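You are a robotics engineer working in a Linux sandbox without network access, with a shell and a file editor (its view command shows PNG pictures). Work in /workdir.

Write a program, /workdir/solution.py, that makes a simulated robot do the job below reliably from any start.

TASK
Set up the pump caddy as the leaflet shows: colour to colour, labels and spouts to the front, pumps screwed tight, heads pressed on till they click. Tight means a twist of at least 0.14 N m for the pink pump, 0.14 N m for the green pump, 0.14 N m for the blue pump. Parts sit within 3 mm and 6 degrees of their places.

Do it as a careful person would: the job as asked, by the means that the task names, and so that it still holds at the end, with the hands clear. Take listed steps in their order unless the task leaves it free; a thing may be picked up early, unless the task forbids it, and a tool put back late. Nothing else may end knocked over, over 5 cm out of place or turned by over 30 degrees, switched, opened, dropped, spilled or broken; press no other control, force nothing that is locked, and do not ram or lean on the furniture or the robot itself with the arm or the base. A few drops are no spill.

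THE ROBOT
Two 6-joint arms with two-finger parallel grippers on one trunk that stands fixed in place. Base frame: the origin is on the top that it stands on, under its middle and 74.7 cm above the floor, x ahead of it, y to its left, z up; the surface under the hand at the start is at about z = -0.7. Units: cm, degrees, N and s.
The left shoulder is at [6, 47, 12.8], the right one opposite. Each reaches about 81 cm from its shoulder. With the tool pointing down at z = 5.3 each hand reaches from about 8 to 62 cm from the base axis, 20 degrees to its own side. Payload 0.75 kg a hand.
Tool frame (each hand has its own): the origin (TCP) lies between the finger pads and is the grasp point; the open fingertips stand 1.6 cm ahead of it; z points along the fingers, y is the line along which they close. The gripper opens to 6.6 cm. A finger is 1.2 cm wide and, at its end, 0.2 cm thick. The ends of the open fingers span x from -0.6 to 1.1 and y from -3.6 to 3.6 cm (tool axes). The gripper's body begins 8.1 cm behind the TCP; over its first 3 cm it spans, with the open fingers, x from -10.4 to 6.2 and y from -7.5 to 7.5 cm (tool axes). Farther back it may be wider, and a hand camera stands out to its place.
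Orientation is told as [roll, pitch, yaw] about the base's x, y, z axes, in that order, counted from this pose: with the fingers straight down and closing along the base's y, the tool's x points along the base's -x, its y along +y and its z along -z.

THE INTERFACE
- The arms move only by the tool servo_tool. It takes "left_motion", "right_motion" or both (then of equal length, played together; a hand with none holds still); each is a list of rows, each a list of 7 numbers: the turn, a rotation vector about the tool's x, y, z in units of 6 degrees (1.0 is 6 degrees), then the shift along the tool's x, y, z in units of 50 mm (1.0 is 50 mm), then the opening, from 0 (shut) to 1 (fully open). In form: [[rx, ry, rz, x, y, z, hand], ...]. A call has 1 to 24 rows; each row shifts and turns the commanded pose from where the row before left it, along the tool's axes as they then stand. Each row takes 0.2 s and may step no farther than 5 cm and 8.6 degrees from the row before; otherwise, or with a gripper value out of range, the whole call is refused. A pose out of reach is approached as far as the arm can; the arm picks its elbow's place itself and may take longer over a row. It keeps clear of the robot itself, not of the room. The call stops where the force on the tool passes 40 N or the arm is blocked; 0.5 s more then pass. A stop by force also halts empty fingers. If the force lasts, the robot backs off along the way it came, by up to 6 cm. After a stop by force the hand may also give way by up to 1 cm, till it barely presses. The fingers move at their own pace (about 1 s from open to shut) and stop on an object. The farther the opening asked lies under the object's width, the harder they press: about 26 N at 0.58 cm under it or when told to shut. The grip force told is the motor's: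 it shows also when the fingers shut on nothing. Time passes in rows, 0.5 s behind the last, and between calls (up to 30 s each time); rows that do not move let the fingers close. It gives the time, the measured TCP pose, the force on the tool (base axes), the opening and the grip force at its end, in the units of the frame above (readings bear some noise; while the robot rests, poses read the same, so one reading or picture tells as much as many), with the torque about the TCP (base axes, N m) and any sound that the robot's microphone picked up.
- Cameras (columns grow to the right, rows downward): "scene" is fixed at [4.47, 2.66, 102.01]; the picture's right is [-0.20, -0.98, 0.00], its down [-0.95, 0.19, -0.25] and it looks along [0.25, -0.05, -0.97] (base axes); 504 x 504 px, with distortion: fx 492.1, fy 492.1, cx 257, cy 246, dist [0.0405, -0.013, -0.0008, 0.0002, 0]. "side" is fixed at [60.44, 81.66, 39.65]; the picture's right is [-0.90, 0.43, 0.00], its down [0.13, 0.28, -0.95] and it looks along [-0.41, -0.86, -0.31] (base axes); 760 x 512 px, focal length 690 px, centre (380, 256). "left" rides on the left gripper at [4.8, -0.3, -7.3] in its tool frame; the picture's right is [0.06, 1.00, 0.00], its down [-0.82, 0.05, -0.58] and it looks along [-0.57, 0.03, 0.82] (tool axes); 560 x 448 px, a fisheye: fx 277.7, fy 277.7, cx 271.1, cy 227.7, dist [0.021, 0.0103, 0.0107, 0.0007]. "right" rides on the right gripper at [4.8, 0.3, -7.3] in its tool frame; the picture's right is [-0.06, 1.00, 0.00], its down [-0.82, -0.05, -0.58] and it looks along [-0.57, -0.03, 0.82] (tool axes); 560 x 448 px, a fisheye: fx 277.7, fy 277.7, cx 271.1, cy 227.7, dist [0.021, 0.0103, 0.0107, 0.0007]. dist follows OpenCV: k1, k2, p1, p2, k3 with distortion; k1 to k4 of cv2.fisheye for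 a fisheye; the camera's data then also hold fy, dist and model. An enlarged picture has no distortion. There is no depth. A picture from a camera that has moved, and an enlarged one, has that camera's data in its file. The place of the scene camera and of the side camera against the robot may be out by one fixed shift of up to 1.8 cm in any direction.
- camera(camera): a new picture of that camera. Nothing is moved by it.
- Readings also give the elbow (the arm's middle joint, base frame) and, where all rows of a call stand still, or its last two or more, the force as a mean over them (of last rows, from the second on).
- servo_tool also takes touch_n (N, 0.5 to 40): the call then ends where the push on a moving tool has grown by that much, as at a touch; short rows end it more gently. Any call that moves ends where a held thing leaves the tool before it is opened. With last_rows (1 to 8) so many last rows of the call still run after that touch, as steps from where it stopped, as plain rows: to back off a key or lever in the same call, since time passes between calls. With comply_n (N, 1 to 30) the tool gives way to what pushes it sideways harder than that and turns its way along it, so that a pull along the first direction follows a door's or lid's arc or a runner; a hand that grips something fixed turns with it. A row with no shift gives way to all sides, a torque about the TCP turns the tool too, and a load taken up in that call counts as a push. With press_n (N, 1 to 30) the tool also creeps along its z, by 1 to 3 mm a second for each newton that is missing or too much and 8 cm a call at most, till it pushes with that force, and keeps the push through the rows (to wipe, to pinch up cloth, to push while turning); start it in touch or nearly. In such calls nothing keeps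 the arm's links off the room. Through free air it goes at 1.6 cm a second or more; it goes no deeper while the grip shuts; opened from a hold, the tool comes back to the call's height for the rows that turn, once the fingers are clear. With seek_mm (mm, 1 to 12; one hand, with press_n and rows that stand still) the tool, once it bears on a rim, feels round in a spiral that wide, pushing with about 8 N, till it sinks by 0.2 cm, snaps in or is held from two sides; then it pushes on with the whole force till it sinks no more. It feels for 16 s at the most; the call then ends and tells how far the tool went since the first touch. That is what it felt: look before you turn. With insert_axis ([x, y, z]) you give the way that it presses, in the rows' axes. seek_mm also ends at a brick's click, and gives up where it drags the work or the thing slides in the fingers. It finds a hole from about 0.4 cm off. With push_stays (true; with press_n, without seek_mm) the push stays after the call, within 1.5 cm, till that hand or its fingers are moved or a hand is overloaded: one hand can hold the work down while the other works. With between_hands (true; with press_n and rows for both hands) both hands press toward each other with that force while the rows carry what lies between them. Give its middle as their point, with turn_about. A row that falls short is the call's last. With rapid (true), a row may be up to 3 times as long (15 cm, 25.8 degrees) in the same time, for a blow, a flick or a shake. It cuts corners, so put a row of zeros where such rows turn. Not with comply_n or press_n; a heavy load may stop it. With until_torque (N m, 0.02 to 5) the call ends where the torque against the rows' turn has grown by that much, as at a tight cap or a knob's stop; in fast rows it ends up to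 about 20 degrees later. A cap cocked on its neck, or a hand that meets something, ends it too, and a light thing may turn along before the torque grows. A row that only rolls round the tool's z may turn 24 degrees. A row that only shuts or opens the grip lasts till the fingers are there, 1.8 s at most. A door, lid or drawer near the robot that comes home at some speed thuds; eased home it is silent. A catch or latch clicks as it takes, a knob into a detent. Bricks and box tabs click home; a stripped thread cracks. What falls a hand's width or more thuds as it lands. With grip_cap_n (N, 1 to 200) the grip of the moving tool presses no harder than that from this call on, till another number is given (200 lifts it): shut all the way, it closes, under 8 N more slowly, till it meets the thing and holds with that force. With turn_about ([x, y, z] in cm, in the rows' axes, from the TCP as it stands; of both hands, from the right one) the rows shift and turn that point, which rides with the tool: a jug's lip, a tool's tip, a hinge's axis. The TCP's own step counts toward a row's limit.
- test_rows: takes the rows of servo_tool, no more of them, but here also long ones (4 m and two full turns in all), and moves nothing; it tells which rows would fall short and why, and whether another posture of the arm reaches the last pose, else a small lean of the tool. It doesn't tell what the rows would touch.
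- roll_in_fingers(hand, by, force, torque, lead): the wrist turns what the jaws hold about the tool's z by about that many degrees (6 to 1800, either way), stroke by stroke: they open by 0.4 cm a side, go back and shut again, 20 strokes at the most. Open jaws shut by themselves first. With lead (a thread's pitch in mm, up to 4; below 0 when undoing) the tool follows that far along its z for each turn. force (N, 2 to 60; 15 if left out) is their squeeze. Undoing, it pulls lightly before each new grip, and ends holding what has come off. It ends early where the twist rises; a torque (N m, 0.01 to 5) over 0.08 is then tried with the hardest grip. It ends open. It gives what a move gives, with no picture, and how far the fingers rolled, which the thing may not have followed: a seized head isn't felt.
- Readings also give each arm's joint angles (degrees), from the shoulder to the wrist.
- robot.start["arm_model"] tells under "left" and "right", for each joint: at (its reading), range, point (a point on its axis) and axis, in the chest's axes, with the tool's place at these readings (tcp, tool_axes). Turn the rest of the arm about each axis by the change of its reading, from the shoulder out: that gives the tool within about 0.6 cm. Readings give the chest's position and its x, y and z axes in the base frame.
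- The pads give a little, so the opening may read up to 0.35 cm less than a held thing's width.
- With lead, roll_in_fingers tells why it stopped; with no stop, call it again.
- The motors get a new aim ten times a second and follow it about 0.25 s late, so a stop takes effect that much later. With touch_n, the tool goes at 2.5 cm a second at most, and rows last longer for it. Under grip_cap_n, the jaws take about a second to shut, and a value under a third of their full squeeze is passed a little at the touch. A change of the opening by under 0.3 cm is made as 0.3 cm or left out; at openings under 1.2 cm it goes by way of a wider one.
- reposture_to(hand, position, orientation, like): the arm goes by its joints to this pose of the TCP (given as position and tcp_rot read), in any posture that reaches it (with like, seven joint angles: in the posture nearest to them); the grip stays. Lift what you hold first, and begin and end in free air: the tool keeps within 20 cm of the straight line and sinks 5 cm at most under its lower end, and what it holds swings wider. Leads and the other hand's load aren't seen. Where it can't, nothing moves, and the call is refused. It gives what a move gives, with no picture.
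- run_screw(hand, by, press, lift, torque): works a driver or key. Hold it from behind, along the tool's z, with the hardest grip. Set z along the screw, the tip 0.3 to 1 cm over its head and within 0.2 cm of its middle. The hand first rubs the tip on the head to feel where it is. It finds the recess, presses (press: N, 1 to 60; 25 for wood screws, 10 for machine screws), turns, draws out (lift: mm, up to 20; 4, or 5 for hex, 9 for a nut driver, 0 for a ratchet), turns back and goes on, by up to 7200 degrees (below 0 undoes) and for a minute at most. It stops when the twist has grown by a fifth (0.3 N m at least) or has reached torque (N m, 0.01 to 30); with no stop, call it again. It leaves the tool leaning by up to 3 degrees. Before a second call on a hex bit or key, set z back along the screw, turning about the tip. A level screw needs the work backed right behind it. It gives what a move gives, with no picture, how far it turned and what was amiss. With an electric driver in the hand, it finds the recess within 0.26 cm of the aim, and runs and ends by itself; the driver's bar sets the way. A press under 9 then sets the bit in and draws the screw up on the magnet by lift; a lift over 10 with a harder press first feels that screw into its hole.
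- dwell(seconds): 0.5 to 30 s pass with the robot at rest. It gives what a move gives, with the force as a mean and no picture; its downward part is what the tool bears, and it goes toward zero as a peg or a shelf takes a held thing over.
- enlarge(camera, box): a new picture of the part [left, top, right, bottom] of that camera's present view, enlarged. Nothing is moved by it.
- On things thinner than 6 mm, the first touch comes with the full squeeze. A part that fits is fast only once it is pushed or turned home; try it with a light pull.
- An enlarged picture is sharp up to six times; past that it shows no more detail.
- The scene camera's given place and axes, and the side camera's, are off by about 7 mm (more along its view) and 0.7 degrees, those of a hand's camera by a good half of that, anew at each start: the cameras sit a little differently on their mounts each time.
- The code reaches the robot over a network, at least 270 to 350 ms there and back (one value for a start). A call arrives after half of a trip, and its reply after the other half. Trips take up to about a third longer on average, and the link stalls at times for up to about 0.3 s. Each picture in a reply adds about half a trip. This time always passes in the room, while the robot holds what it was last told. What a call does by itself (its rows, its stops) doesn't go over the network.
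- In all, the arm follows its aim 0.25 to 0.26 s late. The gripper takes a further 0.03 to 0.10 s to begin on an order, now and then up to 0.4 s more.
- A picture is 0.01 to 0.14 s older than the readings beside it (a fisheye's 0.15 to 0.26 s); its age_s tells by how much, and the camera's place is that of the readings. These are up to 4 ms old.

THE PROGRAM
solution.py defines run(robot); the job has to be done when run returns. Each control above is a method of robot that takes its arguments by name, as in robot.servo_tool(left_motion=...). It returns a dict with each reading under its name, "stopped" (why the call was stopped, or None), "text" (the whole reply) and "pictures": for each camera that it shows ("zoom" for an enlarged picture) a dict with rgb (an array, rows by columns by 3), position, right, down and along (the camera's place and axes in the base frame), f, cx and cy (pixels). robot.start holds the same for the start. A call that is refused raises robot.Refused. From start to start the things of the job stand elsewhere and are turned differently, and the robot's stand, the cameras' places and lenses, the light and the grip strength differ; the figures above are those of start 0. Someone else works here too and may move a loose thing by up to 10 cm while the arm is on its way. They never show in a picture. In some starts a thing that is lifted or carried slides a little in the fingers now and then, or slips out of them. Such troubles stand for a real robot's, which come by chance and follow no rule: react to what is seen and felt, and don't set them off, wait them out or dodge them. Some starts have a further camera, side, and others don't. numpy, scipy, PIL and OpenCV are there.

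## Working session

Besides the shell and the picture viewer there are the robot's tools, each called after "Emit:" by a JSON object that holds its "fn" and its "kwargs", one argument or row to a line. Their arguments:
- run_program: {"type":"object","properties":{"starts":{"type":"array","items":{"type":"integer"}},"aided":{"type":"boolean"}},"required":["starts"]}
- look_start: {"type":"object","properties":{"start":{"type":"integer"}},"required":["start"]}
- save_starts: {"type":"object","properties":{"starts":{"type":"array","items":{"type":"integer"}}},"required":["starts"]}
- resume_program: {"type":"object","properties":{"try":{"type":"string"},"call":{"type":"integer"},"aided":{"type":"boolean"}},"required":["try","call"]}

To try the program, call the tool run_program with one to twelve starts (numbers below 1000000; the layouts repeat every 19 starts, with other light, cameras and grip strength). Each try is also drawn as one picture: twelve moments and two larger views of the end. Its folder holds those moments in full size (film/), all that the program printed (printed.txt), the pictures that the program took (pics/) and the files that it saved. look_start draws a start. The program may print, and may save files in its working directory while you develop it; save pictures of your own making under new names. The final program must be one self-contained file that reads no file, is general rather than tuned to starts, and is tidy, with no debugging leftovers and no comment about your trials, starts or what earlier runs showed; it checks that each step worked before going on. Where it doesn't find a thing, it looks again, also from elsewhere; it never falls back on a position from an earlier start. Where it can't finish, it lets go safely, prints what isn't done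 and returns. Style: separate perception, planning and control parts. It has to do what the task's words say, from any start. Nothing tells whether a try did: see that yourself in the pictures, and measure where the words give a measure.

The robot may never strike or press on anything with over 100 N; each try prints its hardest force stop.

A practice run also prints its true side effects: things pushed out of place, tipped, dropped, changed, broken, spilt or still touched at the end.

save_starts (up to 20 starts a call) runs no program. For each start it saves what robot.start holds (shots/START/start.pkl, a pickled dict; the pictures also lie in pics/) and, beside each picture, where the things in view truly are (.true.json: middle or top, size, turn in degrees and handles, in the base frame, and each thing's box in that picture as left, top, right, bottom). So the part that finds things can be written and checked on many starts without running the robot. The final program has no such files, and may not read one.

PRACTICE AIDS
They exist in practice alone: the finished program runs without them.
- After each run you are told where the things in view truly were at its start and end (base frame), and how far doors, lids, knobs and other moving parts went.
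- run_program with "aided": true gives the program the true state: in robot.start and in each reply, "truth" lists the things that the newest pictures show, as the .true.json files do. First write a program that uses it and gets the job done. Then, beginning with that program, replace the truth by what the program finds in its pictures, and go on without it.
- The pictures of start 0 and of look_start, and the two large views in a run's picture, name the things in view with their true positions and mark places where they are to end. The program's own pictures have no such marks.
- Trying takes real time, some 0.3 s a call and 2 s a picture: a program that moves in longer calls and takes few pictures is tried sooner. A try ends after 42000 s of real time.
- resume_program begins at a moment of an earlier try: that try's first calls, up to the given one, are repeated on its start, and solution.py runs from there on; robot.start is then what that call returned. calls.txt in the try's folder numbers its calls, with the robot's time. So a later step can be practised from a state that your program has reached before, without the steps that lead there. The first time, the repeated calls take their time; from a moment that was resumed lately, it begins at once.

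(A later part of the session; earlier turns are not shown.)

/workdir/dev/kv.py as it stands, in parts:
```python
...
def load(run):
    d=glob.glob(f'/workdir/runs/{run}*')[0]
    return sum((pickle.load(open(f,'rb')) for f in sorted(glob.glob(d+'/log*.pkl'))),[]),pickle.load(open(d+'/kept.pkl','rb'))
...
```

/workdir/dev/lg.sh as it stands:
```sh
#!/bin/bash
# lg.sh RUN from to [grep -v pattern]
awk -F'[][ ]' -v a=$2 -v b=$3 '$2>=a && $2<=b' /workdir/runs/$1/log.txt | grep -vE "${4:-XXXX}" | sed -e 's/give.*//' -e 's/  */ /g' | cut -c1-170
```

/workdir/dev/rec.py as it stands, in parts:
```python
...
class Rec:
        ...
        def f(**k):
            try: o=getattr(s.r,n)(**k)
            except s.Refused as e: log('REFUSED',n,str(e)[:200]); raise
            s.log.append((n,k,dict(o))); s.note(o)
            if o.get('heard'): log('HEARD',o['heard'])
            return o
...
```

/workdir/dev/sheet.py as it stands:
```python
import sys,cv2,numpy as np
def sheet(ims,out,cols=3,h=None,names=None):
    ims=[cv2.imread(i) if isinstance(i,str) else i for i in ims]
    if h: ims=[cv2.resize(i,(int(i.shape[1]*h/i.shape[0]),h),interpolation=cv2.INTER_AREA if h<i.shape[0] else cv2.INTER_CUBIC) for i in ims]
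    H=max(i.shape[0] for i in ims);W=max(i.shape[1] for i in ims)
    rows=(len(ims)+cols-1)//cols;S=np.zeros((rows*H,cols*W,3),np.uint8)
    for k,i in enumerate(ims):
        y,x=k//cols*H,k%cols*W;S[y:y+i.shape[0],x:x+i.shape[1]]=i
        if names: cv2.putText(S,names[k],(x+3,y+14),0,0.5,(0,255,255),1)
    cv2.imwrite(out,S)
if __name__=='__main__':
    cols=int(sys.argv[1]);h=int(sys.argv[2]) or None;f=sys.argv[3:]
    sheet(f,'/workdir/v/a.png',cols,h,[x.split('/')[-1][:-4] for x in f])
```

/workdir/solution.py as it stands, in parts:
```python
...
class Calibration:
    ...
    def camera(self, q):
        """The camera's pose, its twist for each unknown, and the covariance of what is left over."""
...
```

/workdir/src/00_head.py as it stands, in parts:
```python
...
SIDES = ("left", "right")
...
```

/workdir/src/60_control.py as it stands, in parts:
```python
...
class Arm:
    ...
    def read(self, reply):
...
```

View /workdir/v/a.png

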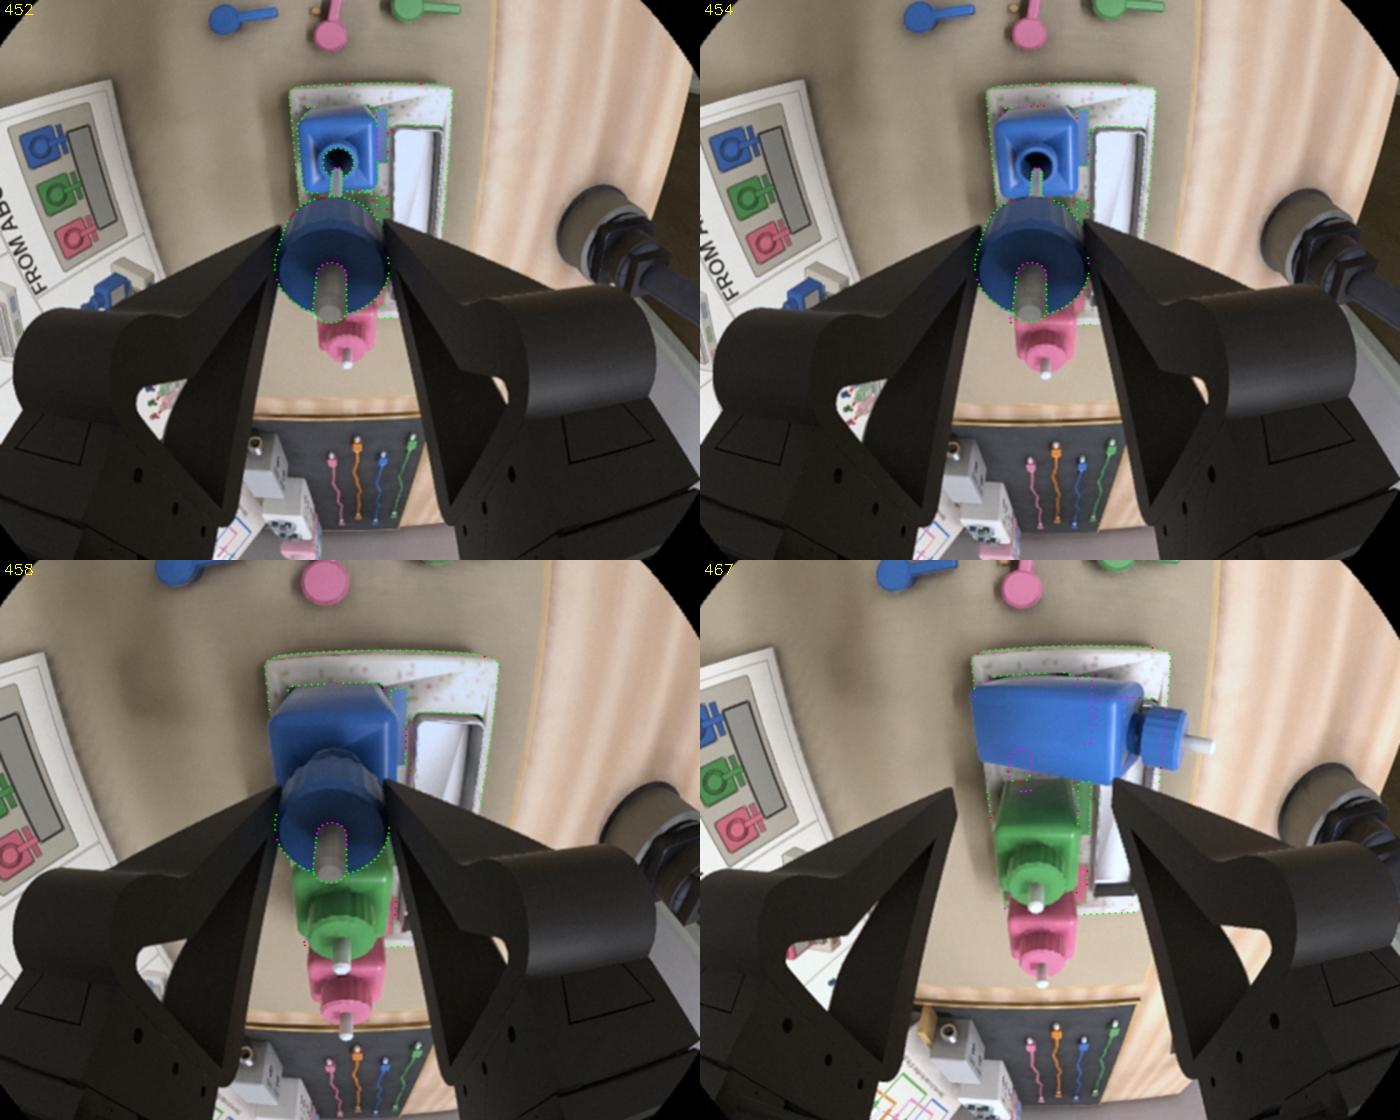

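```bash
cd /workdir/dev; python3 - <<'E'
from kv import *
L,K=load('017_start48')
for i in (463,464,465,466): print(i,np.round(L[i][1]['right_motion'],2)[:,3:].tolist()); o=L[i][2]; print({k:v for k,v in o.items() if k.startswith('right') or k in('time_s','heard','stopped')})
im=cv2.imread('../runs/017_start48/film/08_892s.png'); print(im.shape); h=im.shape[0]
a=im[int(.25*h):int(.6*h),int(.42*h):int(.77*h)]; b=cv2.imread('../runs/017_start48/film/09_961s.png')[int(.25*h):int(.6*h),int(.42*h):int(.77*h)]
sheet([a,b],'/workdir/v/a.png',2,500,['892','961'])
E
```

```text
463 [[0.0, -0.03, 0.25, 0.0], [0.01, -0.01, 0.09, 0.0], [0.0, 0.0, 0.0, 0.0], [0.0, 0.0, 0.0, 0.0]]
{'stopped': None, 'time_s': 891.6, 'right_position': [26.45, -16.86, 13.63], 'right_tcp_rot': [4.6, 0.1, 74.8], 'right_contact_force': [1.2, 2.0, 3.9], 'right_mean force': [1.08, 0.87, 3.8], 'right_wrist_torque': [-0.22, 0.15, 0.01], 'right_width': 3.0, 'right_grip_force': 33.0, 'right_joint angles': [53.5, 4.5, 0.0, 102.4, 4.4, 75.0, -22.6], 'right_elbow': [10.91, -40.3, 42.19], "right joints allow a turn about the tool's z of": [190.0, -150.0]}
464 [[-0.01, 0.02, -0.17, 0.0], [0.0, 0.0, 0.0, 0.0], [0.0, 0.0, 0.0, 0.0]]
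{'stopped': None, 'time_s': 893.0, 'right_position': [26.43, -16.85, 13.62], 'right_tcp_rot': [4.6, 0.1, 74.8], 'right_contact_force': [5.1, 3.9, 1.5], 'right_mean force': [3.92, 3.69, 1.05], 'right_wrist_torque': [0.01, 0.05, 0.01], 'right_width': 3.0, 'right_grip_force': 33.0, 'right_joint angles': [53.5, 4.5, 0.0, 102.4, 4.4, 74.9, -22.5], 'right_elbow': [10.91, -40.3, 42.19], "right joints allow a turn about the tool's z of": [190.0, -150.0]}
465 [[0.0, 0.0, 0.0, 0.72]]
{'stopped': None, 'time_s': 894.3, 'right_position': [26.39, -16.85, 13.62], 'right_tcp_rot': [4.6, 0.1, 74.9], 'right_contact_force': [2.1, 3.0, -1.6], 'right_mean force': [2.6, 3.31, -0.89], 'right_wrist_torque': [0.09, -0.02, 0.01], 'right_width': 4.79, 'right_grip_force': 0.0, 'right_joint angles': [53.7, 4.5, 0.0, 102.4, 4.4, 74.9, -22.5], 'right_elbow': [10.91, -40.3, 42.19], "right joints allow a turn about the tool's z of": [190.0, -150.0]}
466 [[-0.02, 0.04, -0.36, 0.72], [0.0, 0.02, -0.2, 0.72], [0.0, 0.02, -0.2, 0.72], [-0.01, 0.04, -0.2, 0.72], [0.0, 0.02, -0.2, 0.72], [0.0, 0.0, 0.0, 0.72], [0.0, 0.0, 0.0, 0.72]]
{'stopped': None, 'time_s': 896.6, 'right_position': [26.08, -16.74, 18.78], 'right_tcp_rot': [4.8, 0.1, 75.7], 'right_contact_force': [-1.3, -0.8, -4.6], 'right_mean force': [-0.44, -0.46, -5.22], 'right_wrist_torque': [0.25, -0.13, 0.0], 'right_width': 4.82, 'right_grip_force': 0.0, 'right_joint angles': [54.0, 2.4, 0.0, 95.0, 4.4, 84.6, -22.2], 'right_elbow': [10.19, -41.18, 42.51], "right joints allow a turn about the tool's z of": [190.0, -150.0]}
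(400, 640, 3)
```

View /workdir/v/a.png

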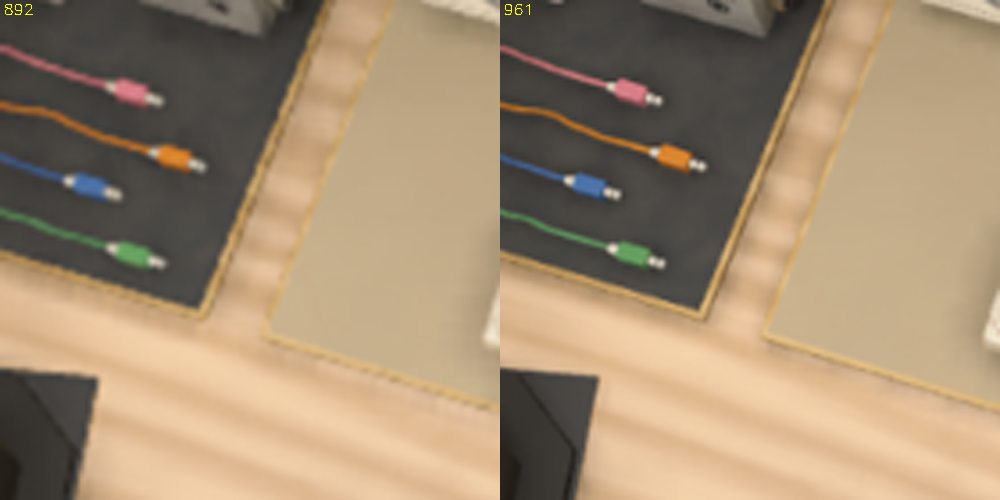

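```bash
cd /workdir/dev; cat > t25.py <<'E'
from kv import *
import os
for d in sorted(glob.glob('/workdir/runs/%s_*'%sys.argv[1])):
    L,K=load(os.path.basename(d)); last={}; out=[]
    for i,(n,k,o) in enumerate(L):
        for s in SIDES:
            if s+'_motion' in k:
                c=k[s+'_motion'][-1][6]; w=o[s+'_width']
                if s in last and last[s][0]==c and abs(w-last[s][1])>=0.025: out.append('%d%s%s:%.2f>%.2f(%d)'%(i,s[0],'' if c==0 else 'o',last[s][1],w,len(k[s+'_motion'])))
                last[s]=(c,w)
    print(d[-7:],' '.join(out))
E
python3 t25.py 017
```

```text
start39 168r:4.68>4.71(4) 169r:4.71>4.68(3)
start41 339r:3.07>3.04(3)
start42 102l:4.68>4.71(4) 103l:4.71>4.68(6) 266l:3.04>3.07(1) 267l:3.07>3.04(1) 287r:3.09>3.12(10) 300r:3.12>3.09(4) 401r:3.07>3.04(24) 431r:3.07>3.04(1) 442r:3.07>3.04(1) 443r:3.04>3.07(1) 444r:3.07>3.04(3)
start43 175l:4.69>2.25(4) 231r:3.10>3.06(7)
start44 90l:4.69>0.00(24)
start45 146l:4.68>0.00(24) 262l:3.08>3.04(1) 401r:3.04>3.00(4) 420r:3.08>3.04(24) 433r:3.08>3.04(1)
start47 134r:4.74>4.71(3) 161l:4.71>4.74(4) 162l:4.74>4.71(7) 163l:4.71>4.74(3) 182l:4.74>4.71(3) 274r:3.10>3.07(24) 276r:3.07>3.04(1) 318r:3.07>3.01(4) 366r:3.07>3.04(1) 443r:3.04>3.07(24) 444r:3.07>3.04(1) 478r:2.36>2.33(3) 480r:2.33>2.36(5)
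start48 69r:3.73>0.00(20) 218l:4.69>0.00(24) 309r:3.10>3.07(24) 407r:3.04>3.00(24) 422r:3.07>3.04(1) 463r:3.04>3.00(4) 466ro:4.79>4.82(7)
start50 129l:4.71>4.74(4) 130l:4.74>4.71(3) 215r:3.09>3.12(10) 336r:3.09>3.06(4) 397r:3.09>3.00(3)
start52 112l:4.74>4.71(4) 365r:3.04>3.01(3)
start53 352r:3.08>3.04(24)
start54 238r:3.11>3.07(1) 351r:3.11>3.07(24) 448r:2.29>2.26(4)
```

```bash
cd /workdir/dev; sed -n '460,469p' ../runs/017_start48/calls.txt | cut -c1-150; python3 - <<'E'
from kv import *
L,K=load('017_start48')
open('/workdir/solution.py','w').write('''
R=%r
def show(robot,tag):
    o=robot.camera(camera="right")
    print(tag,[(t["name"],t["centre"],t["yaw"],t["tilt"]) for t in o.get("truth") or [] if t["name"] in ("blue pump","blue body wash bottle")])
def run(robot):
    show(robot,463)
    for i,rows in R.items():
        for part in ([rows] if i!=466 else [rows[:1],rows[1:3],rows[3:]]):
            o=robot.servo_tool(right_motion=part); print(o["right_position"],o["right_width"],o["right_contact_force"]); show(robot,i)
'''%{i:L[i][1]['right_motion'] for i in (464,465,466)})
E
```

```text
460 886.8 s servo_tool
461 888.3 s servo_tool
462 889.9 s servo_tool
463 891.6 s servo_tool
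464 893.0 s servo_tool
465 894.3 s servo_tool
466 896.6 s servo_tool
467 896.9 s camera
468 898.6 s servo_tool
469 900.7 s servo_tool
```

Emit:
{"fn": "resume_program", "kwargs": {
  "try": "017_start48",
  "call": 463,
  "aided": true
}}

```text
start 48: the program ran to its end; ended at 902 s after 11 calls; force stops 0; side effects: none; picture: runs/018_start48/film.png
truly, at the start (base frame, cm): pink shampoo bottle middle [42.7, 18.1, 6.0], turned -169.0 degrees; green conditioner bottle middle [32.1, 7.3, 6.0], turned -126.0 degrees; blue body wash bottle middle [22.6, 22.6, 6.0], turned 124.0 degrees; drip trough middle [41.6, -2.7, 1.8], turned -112.0 degrees; pink pump middle [17.4, -32.8, 7.0], turned -102.0 degrees; pink pump head middle [24.7, -25.3, 1.9], turned -24.0 degrees; green pump middle [31.1, -35.7, 7.0], turned -102.0 degrees; green pump head middle [17.6, -24.6, 1.9], turned -102.0 degrees; blue pump middle [24.2, -34.2, 7.0], turned -102.0 degrees; blue pump head middle [31.3, -27.6, 1.9], turned -102.0 degrees; pump caddy middle [25.7, -8.5, 2.6], turned -102.0 degrees; caddy work board middle [41.4, -11.9, 4.5], turned -102.0 degrees; caddy leaflet middle [59.1, -9.6, 14.0], turned -102.0 degrees; orange coupling middle [36.4, 31.9, 1.6], turned -110.0 degrees; green coupling middle [27.2, 33.9, 1.6], turned -110.0 degrees; inlet block middle [53.3, 32.1, 4.7], turned -102.0 degrees
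truly, at the end (base frame, cm): pink shampoo bottle middle [29.8, -2.0, 6.8], turned -104.0 degrees; green conditioner bottle middle [28.3, -9.0, 6.8], turned -105.0 degrees; blue body wash bottle middle [26.7, -16.1, 6.8], turned -102.0 degrees; drip trough middle [22.4, -7.7, 4.4], turned -102.0 degrees; pink pump middle [29.8, -2.0, 8.6], turned -50.0 degrees; pink pump head middle [24.7, -25.3, 1.9], turned -24.0 degrees; green pump middle [28.3, -9.0, 8.6], turned -9.0 degrees; green pump head middle [17.6, -24.7, 1.9], turned -102.0 degrees; blue pump middle [26.7, -16.1, 9.4], turned -1.0 degrees; blue pump head middle [31.3, -27.6, 1.9], turned -102.0 degrees; pump caddy middle [25.7, -8.5, 2.6], turned -102.0 degrees; caddy work board middle [41.4, -11.9, 4.5], turned -102.0 degrees; blue coupling middle [33.1, 38.8, 1.6], turned -110.0 degrees; caddy leaflet middle [59.1, -9.6, 14.0], turned -102.0 degrees; green coupling middle [27.2, 33.9, 1.6], turned -110.0 degrees; pink coupling middle [42.2, 36.8, 1.6], turned -110.0 degrees
463 [('blue body wash bottle', [26.7, -16.1, 6.8], -102.0, 1), ('blue pump', [26.7, -16.1, 9.4], -1.0, 1)]
[26.45, -16.89, 13.63] 3.0 [4.0, 5.3, 0.8]
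464 [('blue body wash bottle', [26.7, -16.1, 6.8], -102.0, 1), ('blue pump', [26.7, -16.1, 9.4], -1.0, 1)]
[26.39, -16.83, 13.63] 4.79 [1.9, 2.7, -2.3]
465 [('blue body wash bottle', [27.0, -16.1, 7.0], -102.0, 4), ('blue pump', [27.2, -16.1, 9.5], -1.0, 4)]
[26.11, -16.91, 14.31] 4.79 [-0.1, -0.3, -8.4]
466 [('blue body wash bottle', [26.9, -16.2, 7.6], -102.0, 2), ('blue pump', [27.0, -16.2, 10.1], -1.0, 2)]
[26.11, -16.84, 16.32] 4.79 [-0.1, 0.4, -7.9]
466 [('blue body wash bottle', [26.7, -16.0, 6.9], -103.0, 1), ('blue pump', [26.7, -15.9, 9.4], -2.0, 1)]
[26.1, -16.8, 18.67] 4.82 [0.4, -0.4, -5.9]
466 [('blue body wash bottle', [26.7, -16.1, 6.8], -102.0, 0), ('blue pump', [26.7, -16.1, 9.4], -1.0, 0)]
```

```bash
cd /workdir/dev; ls ../runs/018_start48/pics | grep png; python3 - <<'E'
from dv import *
fs=sorted(glob.glob('../runs/018_start48/pics/*right.png'))[-6:]
sheet([cv2.resize(cv2.imread(f)[60:300,150:390],None,fx=2,fy=2,interpolation=cv2.INTER_CUBIC) for f in fs[1:5]],'/workdir/v/a.png',4,400,[f[-13:] for f in fs[1:5]])
E
```

```text
518_right.png
520_right.png
522_right.png
524_right.png
526_right.png
528_right.png
```

View /workdir/v/a.png

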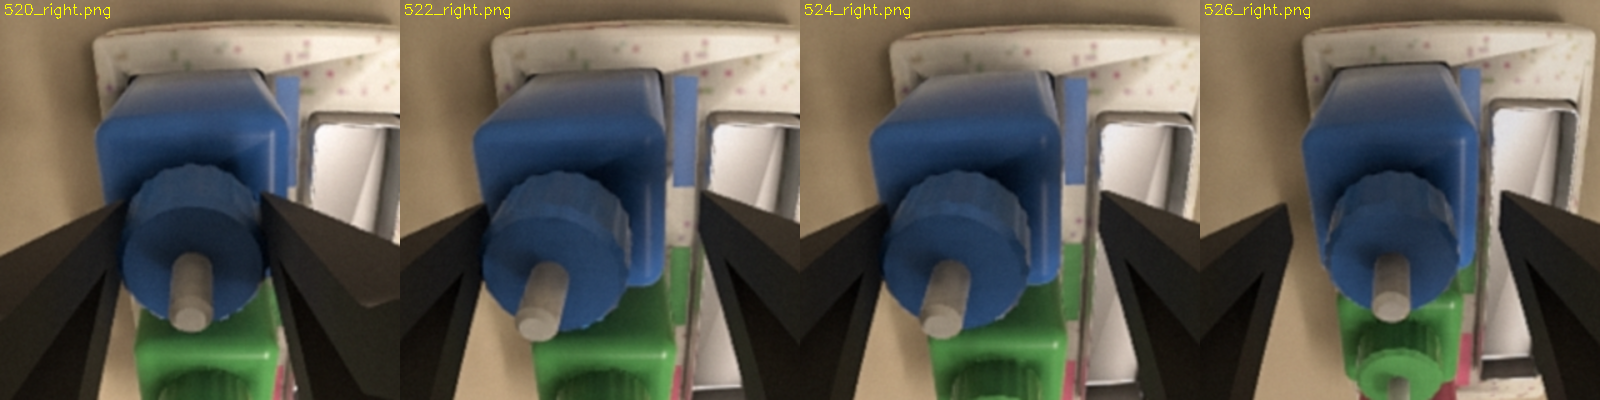

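```bash
cd /workdir; cat > solution.py <<'E'
def show(robot,tag):
    o=robot.camera(camera="right")
    print(tag,[(t["centre"],t["yaw"],t["tilt"]) for t in o.get("truth") or [] if t["name"] in ("blue pump",)])
def run(robot):
    def go(tag,rows,**k):
        o=robot.servo_tool(right_motion=rows,**k); print(o["right_position"],o["right_width"],o["right_contact_force"],o["right_wrist_torque"][2],end=' '); show(robot,tag)
    go('relax',[[0,0,0,-0.01,0.02,-0.17,0],[0]*7,[0]*7])
    go('open',[[0,0,0,0,0,0,.72]])
    go('wait',[[0,0,0,0,0,0,.72]]*10)
    go('roll+12',[[0,0,2,0,0,0,.72]])
    go('roll+24',[[0,0,2,0,0,0,.72]])
    go('roll+48',[[0,0,3.9,0,0,0,.72]])
    go('back',[[0,0,-3.95,0,0,0,.72]]*2)
    go('wider',[[0,0,0,0,0,0,.85]])
    go('full',[[0,0,0,0,0,0,1]])
E
```

```text
(no output)
```

Emit:
{"fn": "resume_program", "kwargs": {
  "try": "017_start48",
  "call": 463,
  "aided": true
}}

```text
start 48: the program ran to its end; ended at 909 s after 18 calls; force stops 0; side effects: none; picture: runs/019_start48/film.png
truly, at the start (base frame, cm): pink shampoo bottle middle [42.7, 18.1, 6.0], turned -169.0 degrees; green conditioner bottle middle [32.1, 7.3, 6.0], turned -126.0 degrees; blue body wash bottle middle [22.6, 22.6, 6.0], turned 124.0 degrees; drip trough middle [41.6, -2.7, 1.8], turned -112.0 degrees; pink pump middle [17.4, -32.8, 7.0], turned -102.0 degrees; pink pump head middle [24.7, -25.3, 1.9], turned -24.0 degrees; green pump middle [31.1, -35.7, 7.0], turned -102.0 degrees; green pump head middle [17.6, -24.6, 1.9], turned -102.0 degrees; blue pump middle [24.2, -34.2, 7.0], turned -102.0 degrees; blue pump head middle [31.3, -27.6, 1.9], turned -102.0 degrees; pump caddy middle [25.7, -8.5, 2.6], turned -102.0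 degrees; caddy work board middle [41.4, -11.9, 4.5], turned -102.0 degrees; caddy leaflet middle [59.1, -9.6, 14.0], turned -102.0 degrees; orange coupling middle [36.4, 31.9, 1.6], turned -110.0 degrees; green coupling middle [27.2, 33.9, 1.6], turned -110.0 degrees; inlet block middle [53.3, 32.1, 4.7], turned -102.0 degrees
truly, at the end (base frame, cm): pink shampoo bottle middle [29.8, -2.0, 6.8], turned -104.0 degrees; green conditioner bottle middle [28.3, -9.0, 6.8], turned -105.0 degrees; blue body wash bottle middle [26.7, -16.1, 6.8], turned -102.0 degrees; drip trough middle [22.4, -7.7, 4.4], turned -102.0 degrees; pink pump middle [29.8, -2.0, 8.6], turned -50.0 degrees; pink pump head middle [24.7, -25.3, 1.9], turned -24.0 degrees; green pump middle [28.3, -9.0, 8.6], turned -9.0 degrees; green pump head middle [17.6, -24.7, 1.9], turned -102.0 degrees; blue pump middle [26.7, -16.1, 9.4], turned -10.0 degrees; blue pump head middle [31.3, -27.6, 1.9], turned -102.0 degrees; pump caddy middle [25.7, -8.5, 2.6], turned -102.0 degrees; caddy work board middle [41.4, -11.9, 4.5], turned -102.0 degrees; blue coupling middle [33.1, 38.8, 1.6], turned -110.0 degrees; caddy leaflet middle [59.1, -9.6, 14.0], turned -102.0 degrees; green coupling middle [27.2, 33.9, 1.6], turned -110.0 degrees; pink coupling middle [42.2, 36.8, 1.6], turned -110.0 degrees
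[26.29, -17.09, 13.68] 3.0 [-3.1, -3.4, -4.5] 0.03 relax [([26.5, -16.3, 9.4], -1.0, 1)]
[26.24, -17.07, 13.69] 4.72 [-3.7, -4.1, -3.5] -0.05 open [([26.7, -16.1, 9.4], -10.0, 0)]
[26.24, -17.07, 13.69] 4.72 [-2.5, -4.5, -4.0] -0.02 wait [([26.7, -16.1, 9.4], -10.0, 0)]
[26.26, -17.02, 13.82] 4.72 [-3.4, -5.4, -4.5] -0.03 roll+12 [([26.7, -16.1, 9.4], -10.0, 0)]
[26.25, -17.04, 13.84] 4.72 [-2.4, -3.6, -1.5] -0.03 roll+24 [([26.7, -16.1, 9.4], -10.0, 0)]
[26.26, -17.05, 13.84] 4.72 [-0.6, -1.3, -0.4] 0.03 roll+48 [([26.7, -16.1, 9.4], -10.0, 0)]
[26.26, -17.05, 13.84] 4.72 [-0.6, -1.9, -0.7] 0.0 back [([26.7, -16.1, 9.4], -10.0, 0)]
[26.26, -17.06, 13.84] 5.61 [-2.1, -2.5, -1.5] -0.04 wider [([26.7, -16.1, 9.4], -10.0, 0)]
[26.26, -17.05, 13.84] 6.6 [-0.6, -2.0, -1.6] 0.02 full [([26.7, -16.1, 9.4], -10.0, 0)]
```

```bash
cd /workdir/dev; python3 - <<'E'
from kv import *
L,K=load('017_start48')
s=open('/workdir/solution.py').read()
s=s.replace("go('relax',[[0,0,0,-0.01,0.02,-0.17,0],[0]*7,[0]*7])","show(robot,0); go('relax',%r)"%L[464][1]['right_motion']).replace("go('open',[[0,0,0,0,0,0,.72]])","go('open',%r)"%L[465][1]['right_motion'])
open('/workdir/solution.py','w').write(s)
E
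```

```text
(no output)
```

Emit:
{"fn": "resume_program", "kwargs": {
  "try": "017_start48",
  "call": 463,
  "aided": true
}}

```text
start 48: the program ran to its end; ended at 910 s after 19 calls; force stops 0; side effects: none; picture: runs/020_start48/film.png
truly, at the start (base frame, cm): pink shampoo bottle middle [42.7, 18.1, 6.0], turned -169.0 degrees; green conditioner bottle middle [32.1, 7.3, 6.0], turned -126.0 degrees; blue body wash bottle middle [22.6, 22.6, 6.0], turned 124.0 degrees; drip trough middle [41.6, -2.7, 1.8], turned -112.0 degrees; pink pump middle [17.4, -32.8, 7.0], turned -102.0 degrees; pink pump head middle [24.7, -25.3, 1.9], turned -24.0 degrees; green pump middle [31.1, -35.7, 7.0], turned -102.0 degrees; green pump head middle [17.6, -24.6, 1.9], turned -102.0 degrees; blue pump middle [24.2, -34.2, 7.0], turned -102.0 degrees; blue pump head middle [31.3, -27.6, 1.9], turned -102.0 degrees; pump caddy middle [25.7, -8.5, 2.6], turned -102.0 degrees; caddy work board middle [41.4, -11.9, 4.5], turned -102.0 degrees; caddy leaflet middle [59.1, -9.6, 14.0], turned -102.0 degrees; orange coupling middle [36.4, 31.9, 1.6], turned -110.0 degrees; green coupling middle [27.2, 33.9, 1.6], turned -110.0 degrees; inlet block middle [53.3, 32.1, 4.7], turned -102.0 degrees
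truly, at the end (base frame, cm): pink shampoo bottle middle [29.8, -2.0, 6.8], turned -104.0 degrees; green conditioner bottle middle [28.3, -9.0, 6.8], turned -105.0 degrees; blue body wash bottle middle [26.8, -16.0, 6.8], turned -102.0 degrees; drip trough middle [22.4, -7.7, 4.4], turned -102.0 degrees; pink pump middle [29.8, -2.0, 8.6], turned -50.0 degrees; pink pump head middle [24.7, -25.3, 1.9], turned -24.0 degrees; green pump middle [28.3, -9.0, 8.6], turned -9.0 degrees; green pump head middle [17.6, -24.7, 1.9], turned -102.0 degrees; blue pump middle [26.8, -16.0, 9.4], turned -1.0 degrees; blue pump head middle [31.3, -27.6, 1.9], turned -102.0 degrees; pump caddy middle [25.7, -8.5, 2.6], turned -102.0 degrees; caddy work board middle [41.4, -11.9, 4.5], turned -102.0 degrees; blue coupling middle [33.1, 38.8, 1.6], turned -110.0 degrees; caddy leaflet middle [59.1, -9.6, 14.0], turned -102.0 degrees; green coupling middle [27.2, 33.9, 1.6], turned -110.0 degrees; pink coupling middle [42.2, 36.8, 1.6], turned -110.0 degrees
0 [([26.7, -16.1, 9.4], -1.0, 1)]
[26.45, -16.89, 13.63] 3.0 [4.0, 5.3, 0.8] 0.05 relax [([26.7, -16.1, 9.4], -1.0, 1)]
[26.39, -16.83, 13.63] 4.79 [1.9, 2.7, -2.3] 0.02 open [([27.2, -16.1, 9.5], -1.0, 4)]
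[26.39, -16.83, 13.63] 4.79 [2.0, 2.5, -0.8] 0.0 wait [([27.2, -16.1, 9.5], -1.0, 4)]
[26.36, -16.81, 13.63] 4.82 [0.8, 0.9, -1.1] 0.02 roll+12 [([26.8, -16.0, 9.4], -1.0, 0)]
[26.39, -16.84, 13.63] 4.82 [2.4, 2.1, -1.1] 0.01 roll+24 [([26.8, -16.0, 9.4], -1.0, 0)]
[26.41, -16.9, 13.61] 4.82 [1.4, 1.3, -0.6] 0.05 roll+48 [([26.8, -16.0, 9.4], -1.0, 0)]
[26.37, -16.89, 13.61] 4.82 [2.7, 3.3, 0.3] 0.05 back [([26.8, -16.0, 9.4], -1.0, 0)]
[26.36, -16.87, 13.62] 5.61 [0.0, 0.7, -1.5] -0.02 wider [([26.8, -16.0, 9.4], -1.0, 0)]
[26.36, -16.87, 13.62] 6.6 [0.4, 1.4, -0.8] -0.04 full [([26.8, -16.0, 9.4], -1.0, 0)]
```

```bash
cd /workdir
dev/lg.sh 017_start44 76 112 " fix |settled|push" | head -50; cd dev; python3 - <<'E'
from kv import *
L,K=load('017_start44')
print([(i,n,k.get('camera')) for i,(n,k,o) in enumerate(L[:115]) if i>88 and o.get('pictures')])
E
```

```text
[76 140] measure trough sup 0.99 n 103 [ 0.05 0.01 -0.03 -0.10 -0.08 -0.11] at [ 0.08 -3.34 2.57]
[76 140] inspect trough True True False (array([ 0.08, -3.34, 2.57]), '0.3')
[78 146] measure blue bottle sup 0.91 n 105 [-0.08 -0.03 -0.06 0.07 -0.05 -0.64] at [-26.16 3.54 -0.02]
[78 146] blue bottle side 2 coloured 0.00 facing 0.45
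[78 146] blue bottle side 3 coloured 1.00 facing 0.61
[78 146] LEG blue bottle left lean 0 at [ 0.00 0.00 7.40] cost 0.18 True [ 7.20 2.65 0.80]
[81 154] measure blue bottle sup 0.90 n 106 [ 0.03 -0.01 0.08 -0.14 0.22 0.76] at [-26.14 3.53 0.05]
[83 156] measure blue bottle sup 0.89 n 116 [-0.02 -0.02 -0.01 -0.07 0.14 0.05] at [-26.16 3.51 0.05]
[87 165] gripped blue bottle 4.69 31.7
[88 165] measure blue bottle sup 0.68 n 133 [ 0.02 0.24 -0.04 0.68 0.22 -0.41] at [-26.14 3.75 0.01]
[88 165] measure blue bottle sup 0.67 n 131 [ 0.00 0.26 -0.02 0.87 0.34 -1.48] at [-26.16 3.77 0.02]
[90 171] stopped stopped in row 14 (left hand): the held thing left the tool; the commanded pose is now the measured one
[90 171] TROUBLE blue bottle the left arm was stopped on its way: stopped in row 14 (left hand): the held thing left the tool; the commanded pose is now the measured one
[96 178] blue bottle cand 0.81 sup 0.51 [-21.05 2.61 2.71] [-0.02 1.00 -0.05]
[96 178] blue bottle cand 0.80 sup 0.39 [-18.90 0.30 0.05] [-0.01 -0.00 1.00]
[97 178] blue bottle cand 0.47 sup 0.23 [ 3.07 -4.12 3.58] [ 0.00 0.00 1.00]
[97 178] blue bottle cand 0.47 sup 0.55 [-1.19 -3.50 6.10] [ 0.02 1.00 -0.01]
[97 178] blue bottle side 2 coloured 0.80 facing 0.98
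[97 178] LEG blue bottle left lean -60 at [ 0.00 0.00 6.00] cost 4.91 False [-11.00 16.00 0.00]
[101 191] measure blue bottle sup 0.41 n 63 [-0.02 -0.14 0.08 0.61 0.37 -0.87] at [-21.07 2.47 2.78]
[101 191] measure blue bottle sup 0.44 n 62 [-0.02 -0.14 0.08 0.32 0.35 -0.84] at [-21.06 2.47 2.78]
[101 191] measure blue bottle sup 0.43 n 61 [ 0.11 -0.02 0.39 2.56 -3.98 -0.76] at [-20.94 2.59 3.09]
[101 191] TROUBLE blue bottle the blue bottle is not where it was
[107 202] blue bottle cand 0.81 sup 0.52 [-21.06 2.59 2.71] [-0.01 1.00 -0.05]
[107 202] blue bottle cand 0.80 sup 0.37 [-18.89 0.32 0.04] [-0.00 0.00 1.00]
[108 202] blue bottle cand 0.47 sup 0.21 [ 3.04 -4.13 3.57] [ 0.00 -0.00 1.00]
[108 202] blue bottle cand 0.47 sup 0.55 [-1.20 -3.51 6.11] [ 0.02 1.00 -0.01]
[108 202] blue bottle side 2 coloured 0.84 facing 0.98
[108 202] LEG blue bottle left lean -60 at [ 0.00 0.00 6.00] cost 5.26 False [-11.00 16.00 0.00]
[112 214] measure blue bottle sup 0.44 n 61 [-0.01 -0.12 0.07 0.37 -0.01 -0.85] at [-21.06 2.48 2.78]
[112 214] measure blue bottle sup 0.42 n 68 [ 0.00 -0.11 0.11 0.96 0.46 -0.97] at [-21.06 2.48 2.82]
[112 214] measure blue bottle sup 0.43 n 62 [ 0.07 -0.02 0.56 2.12 0.54 -1.27] at [-20.99 2.57 3.27]
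[112 214] TROUBLE blue bottle the blue bottle is not where it was
[(95, 'camera', 'scene'), (96, 'enlarge', 'scene'), (97, 'enlarge', 'scene'), (101, 'camera', 'left'), (106, 'camera', 'scene'), (107, 'enlarge', 'scene'), (108, 'enlarge', 'scene'), (112, 'camera', 'left')]
```

```bash
cd /workdir && wc -l src/* dev/rec.py
```

```text
    33 src/00_head.py
   173 src/10_geometry.py
   218 src/20_models.py
   259 src/25_parts.py
   276 src/30_vision.py
   132 src/32_search.py
    84 src/35_calib.py
   259 src/40_sight.py
   291 src/50_planning.py
   244 src/60_control.py
   413 src/70_task.py
    42 dev/rec.py
  2424 total
```

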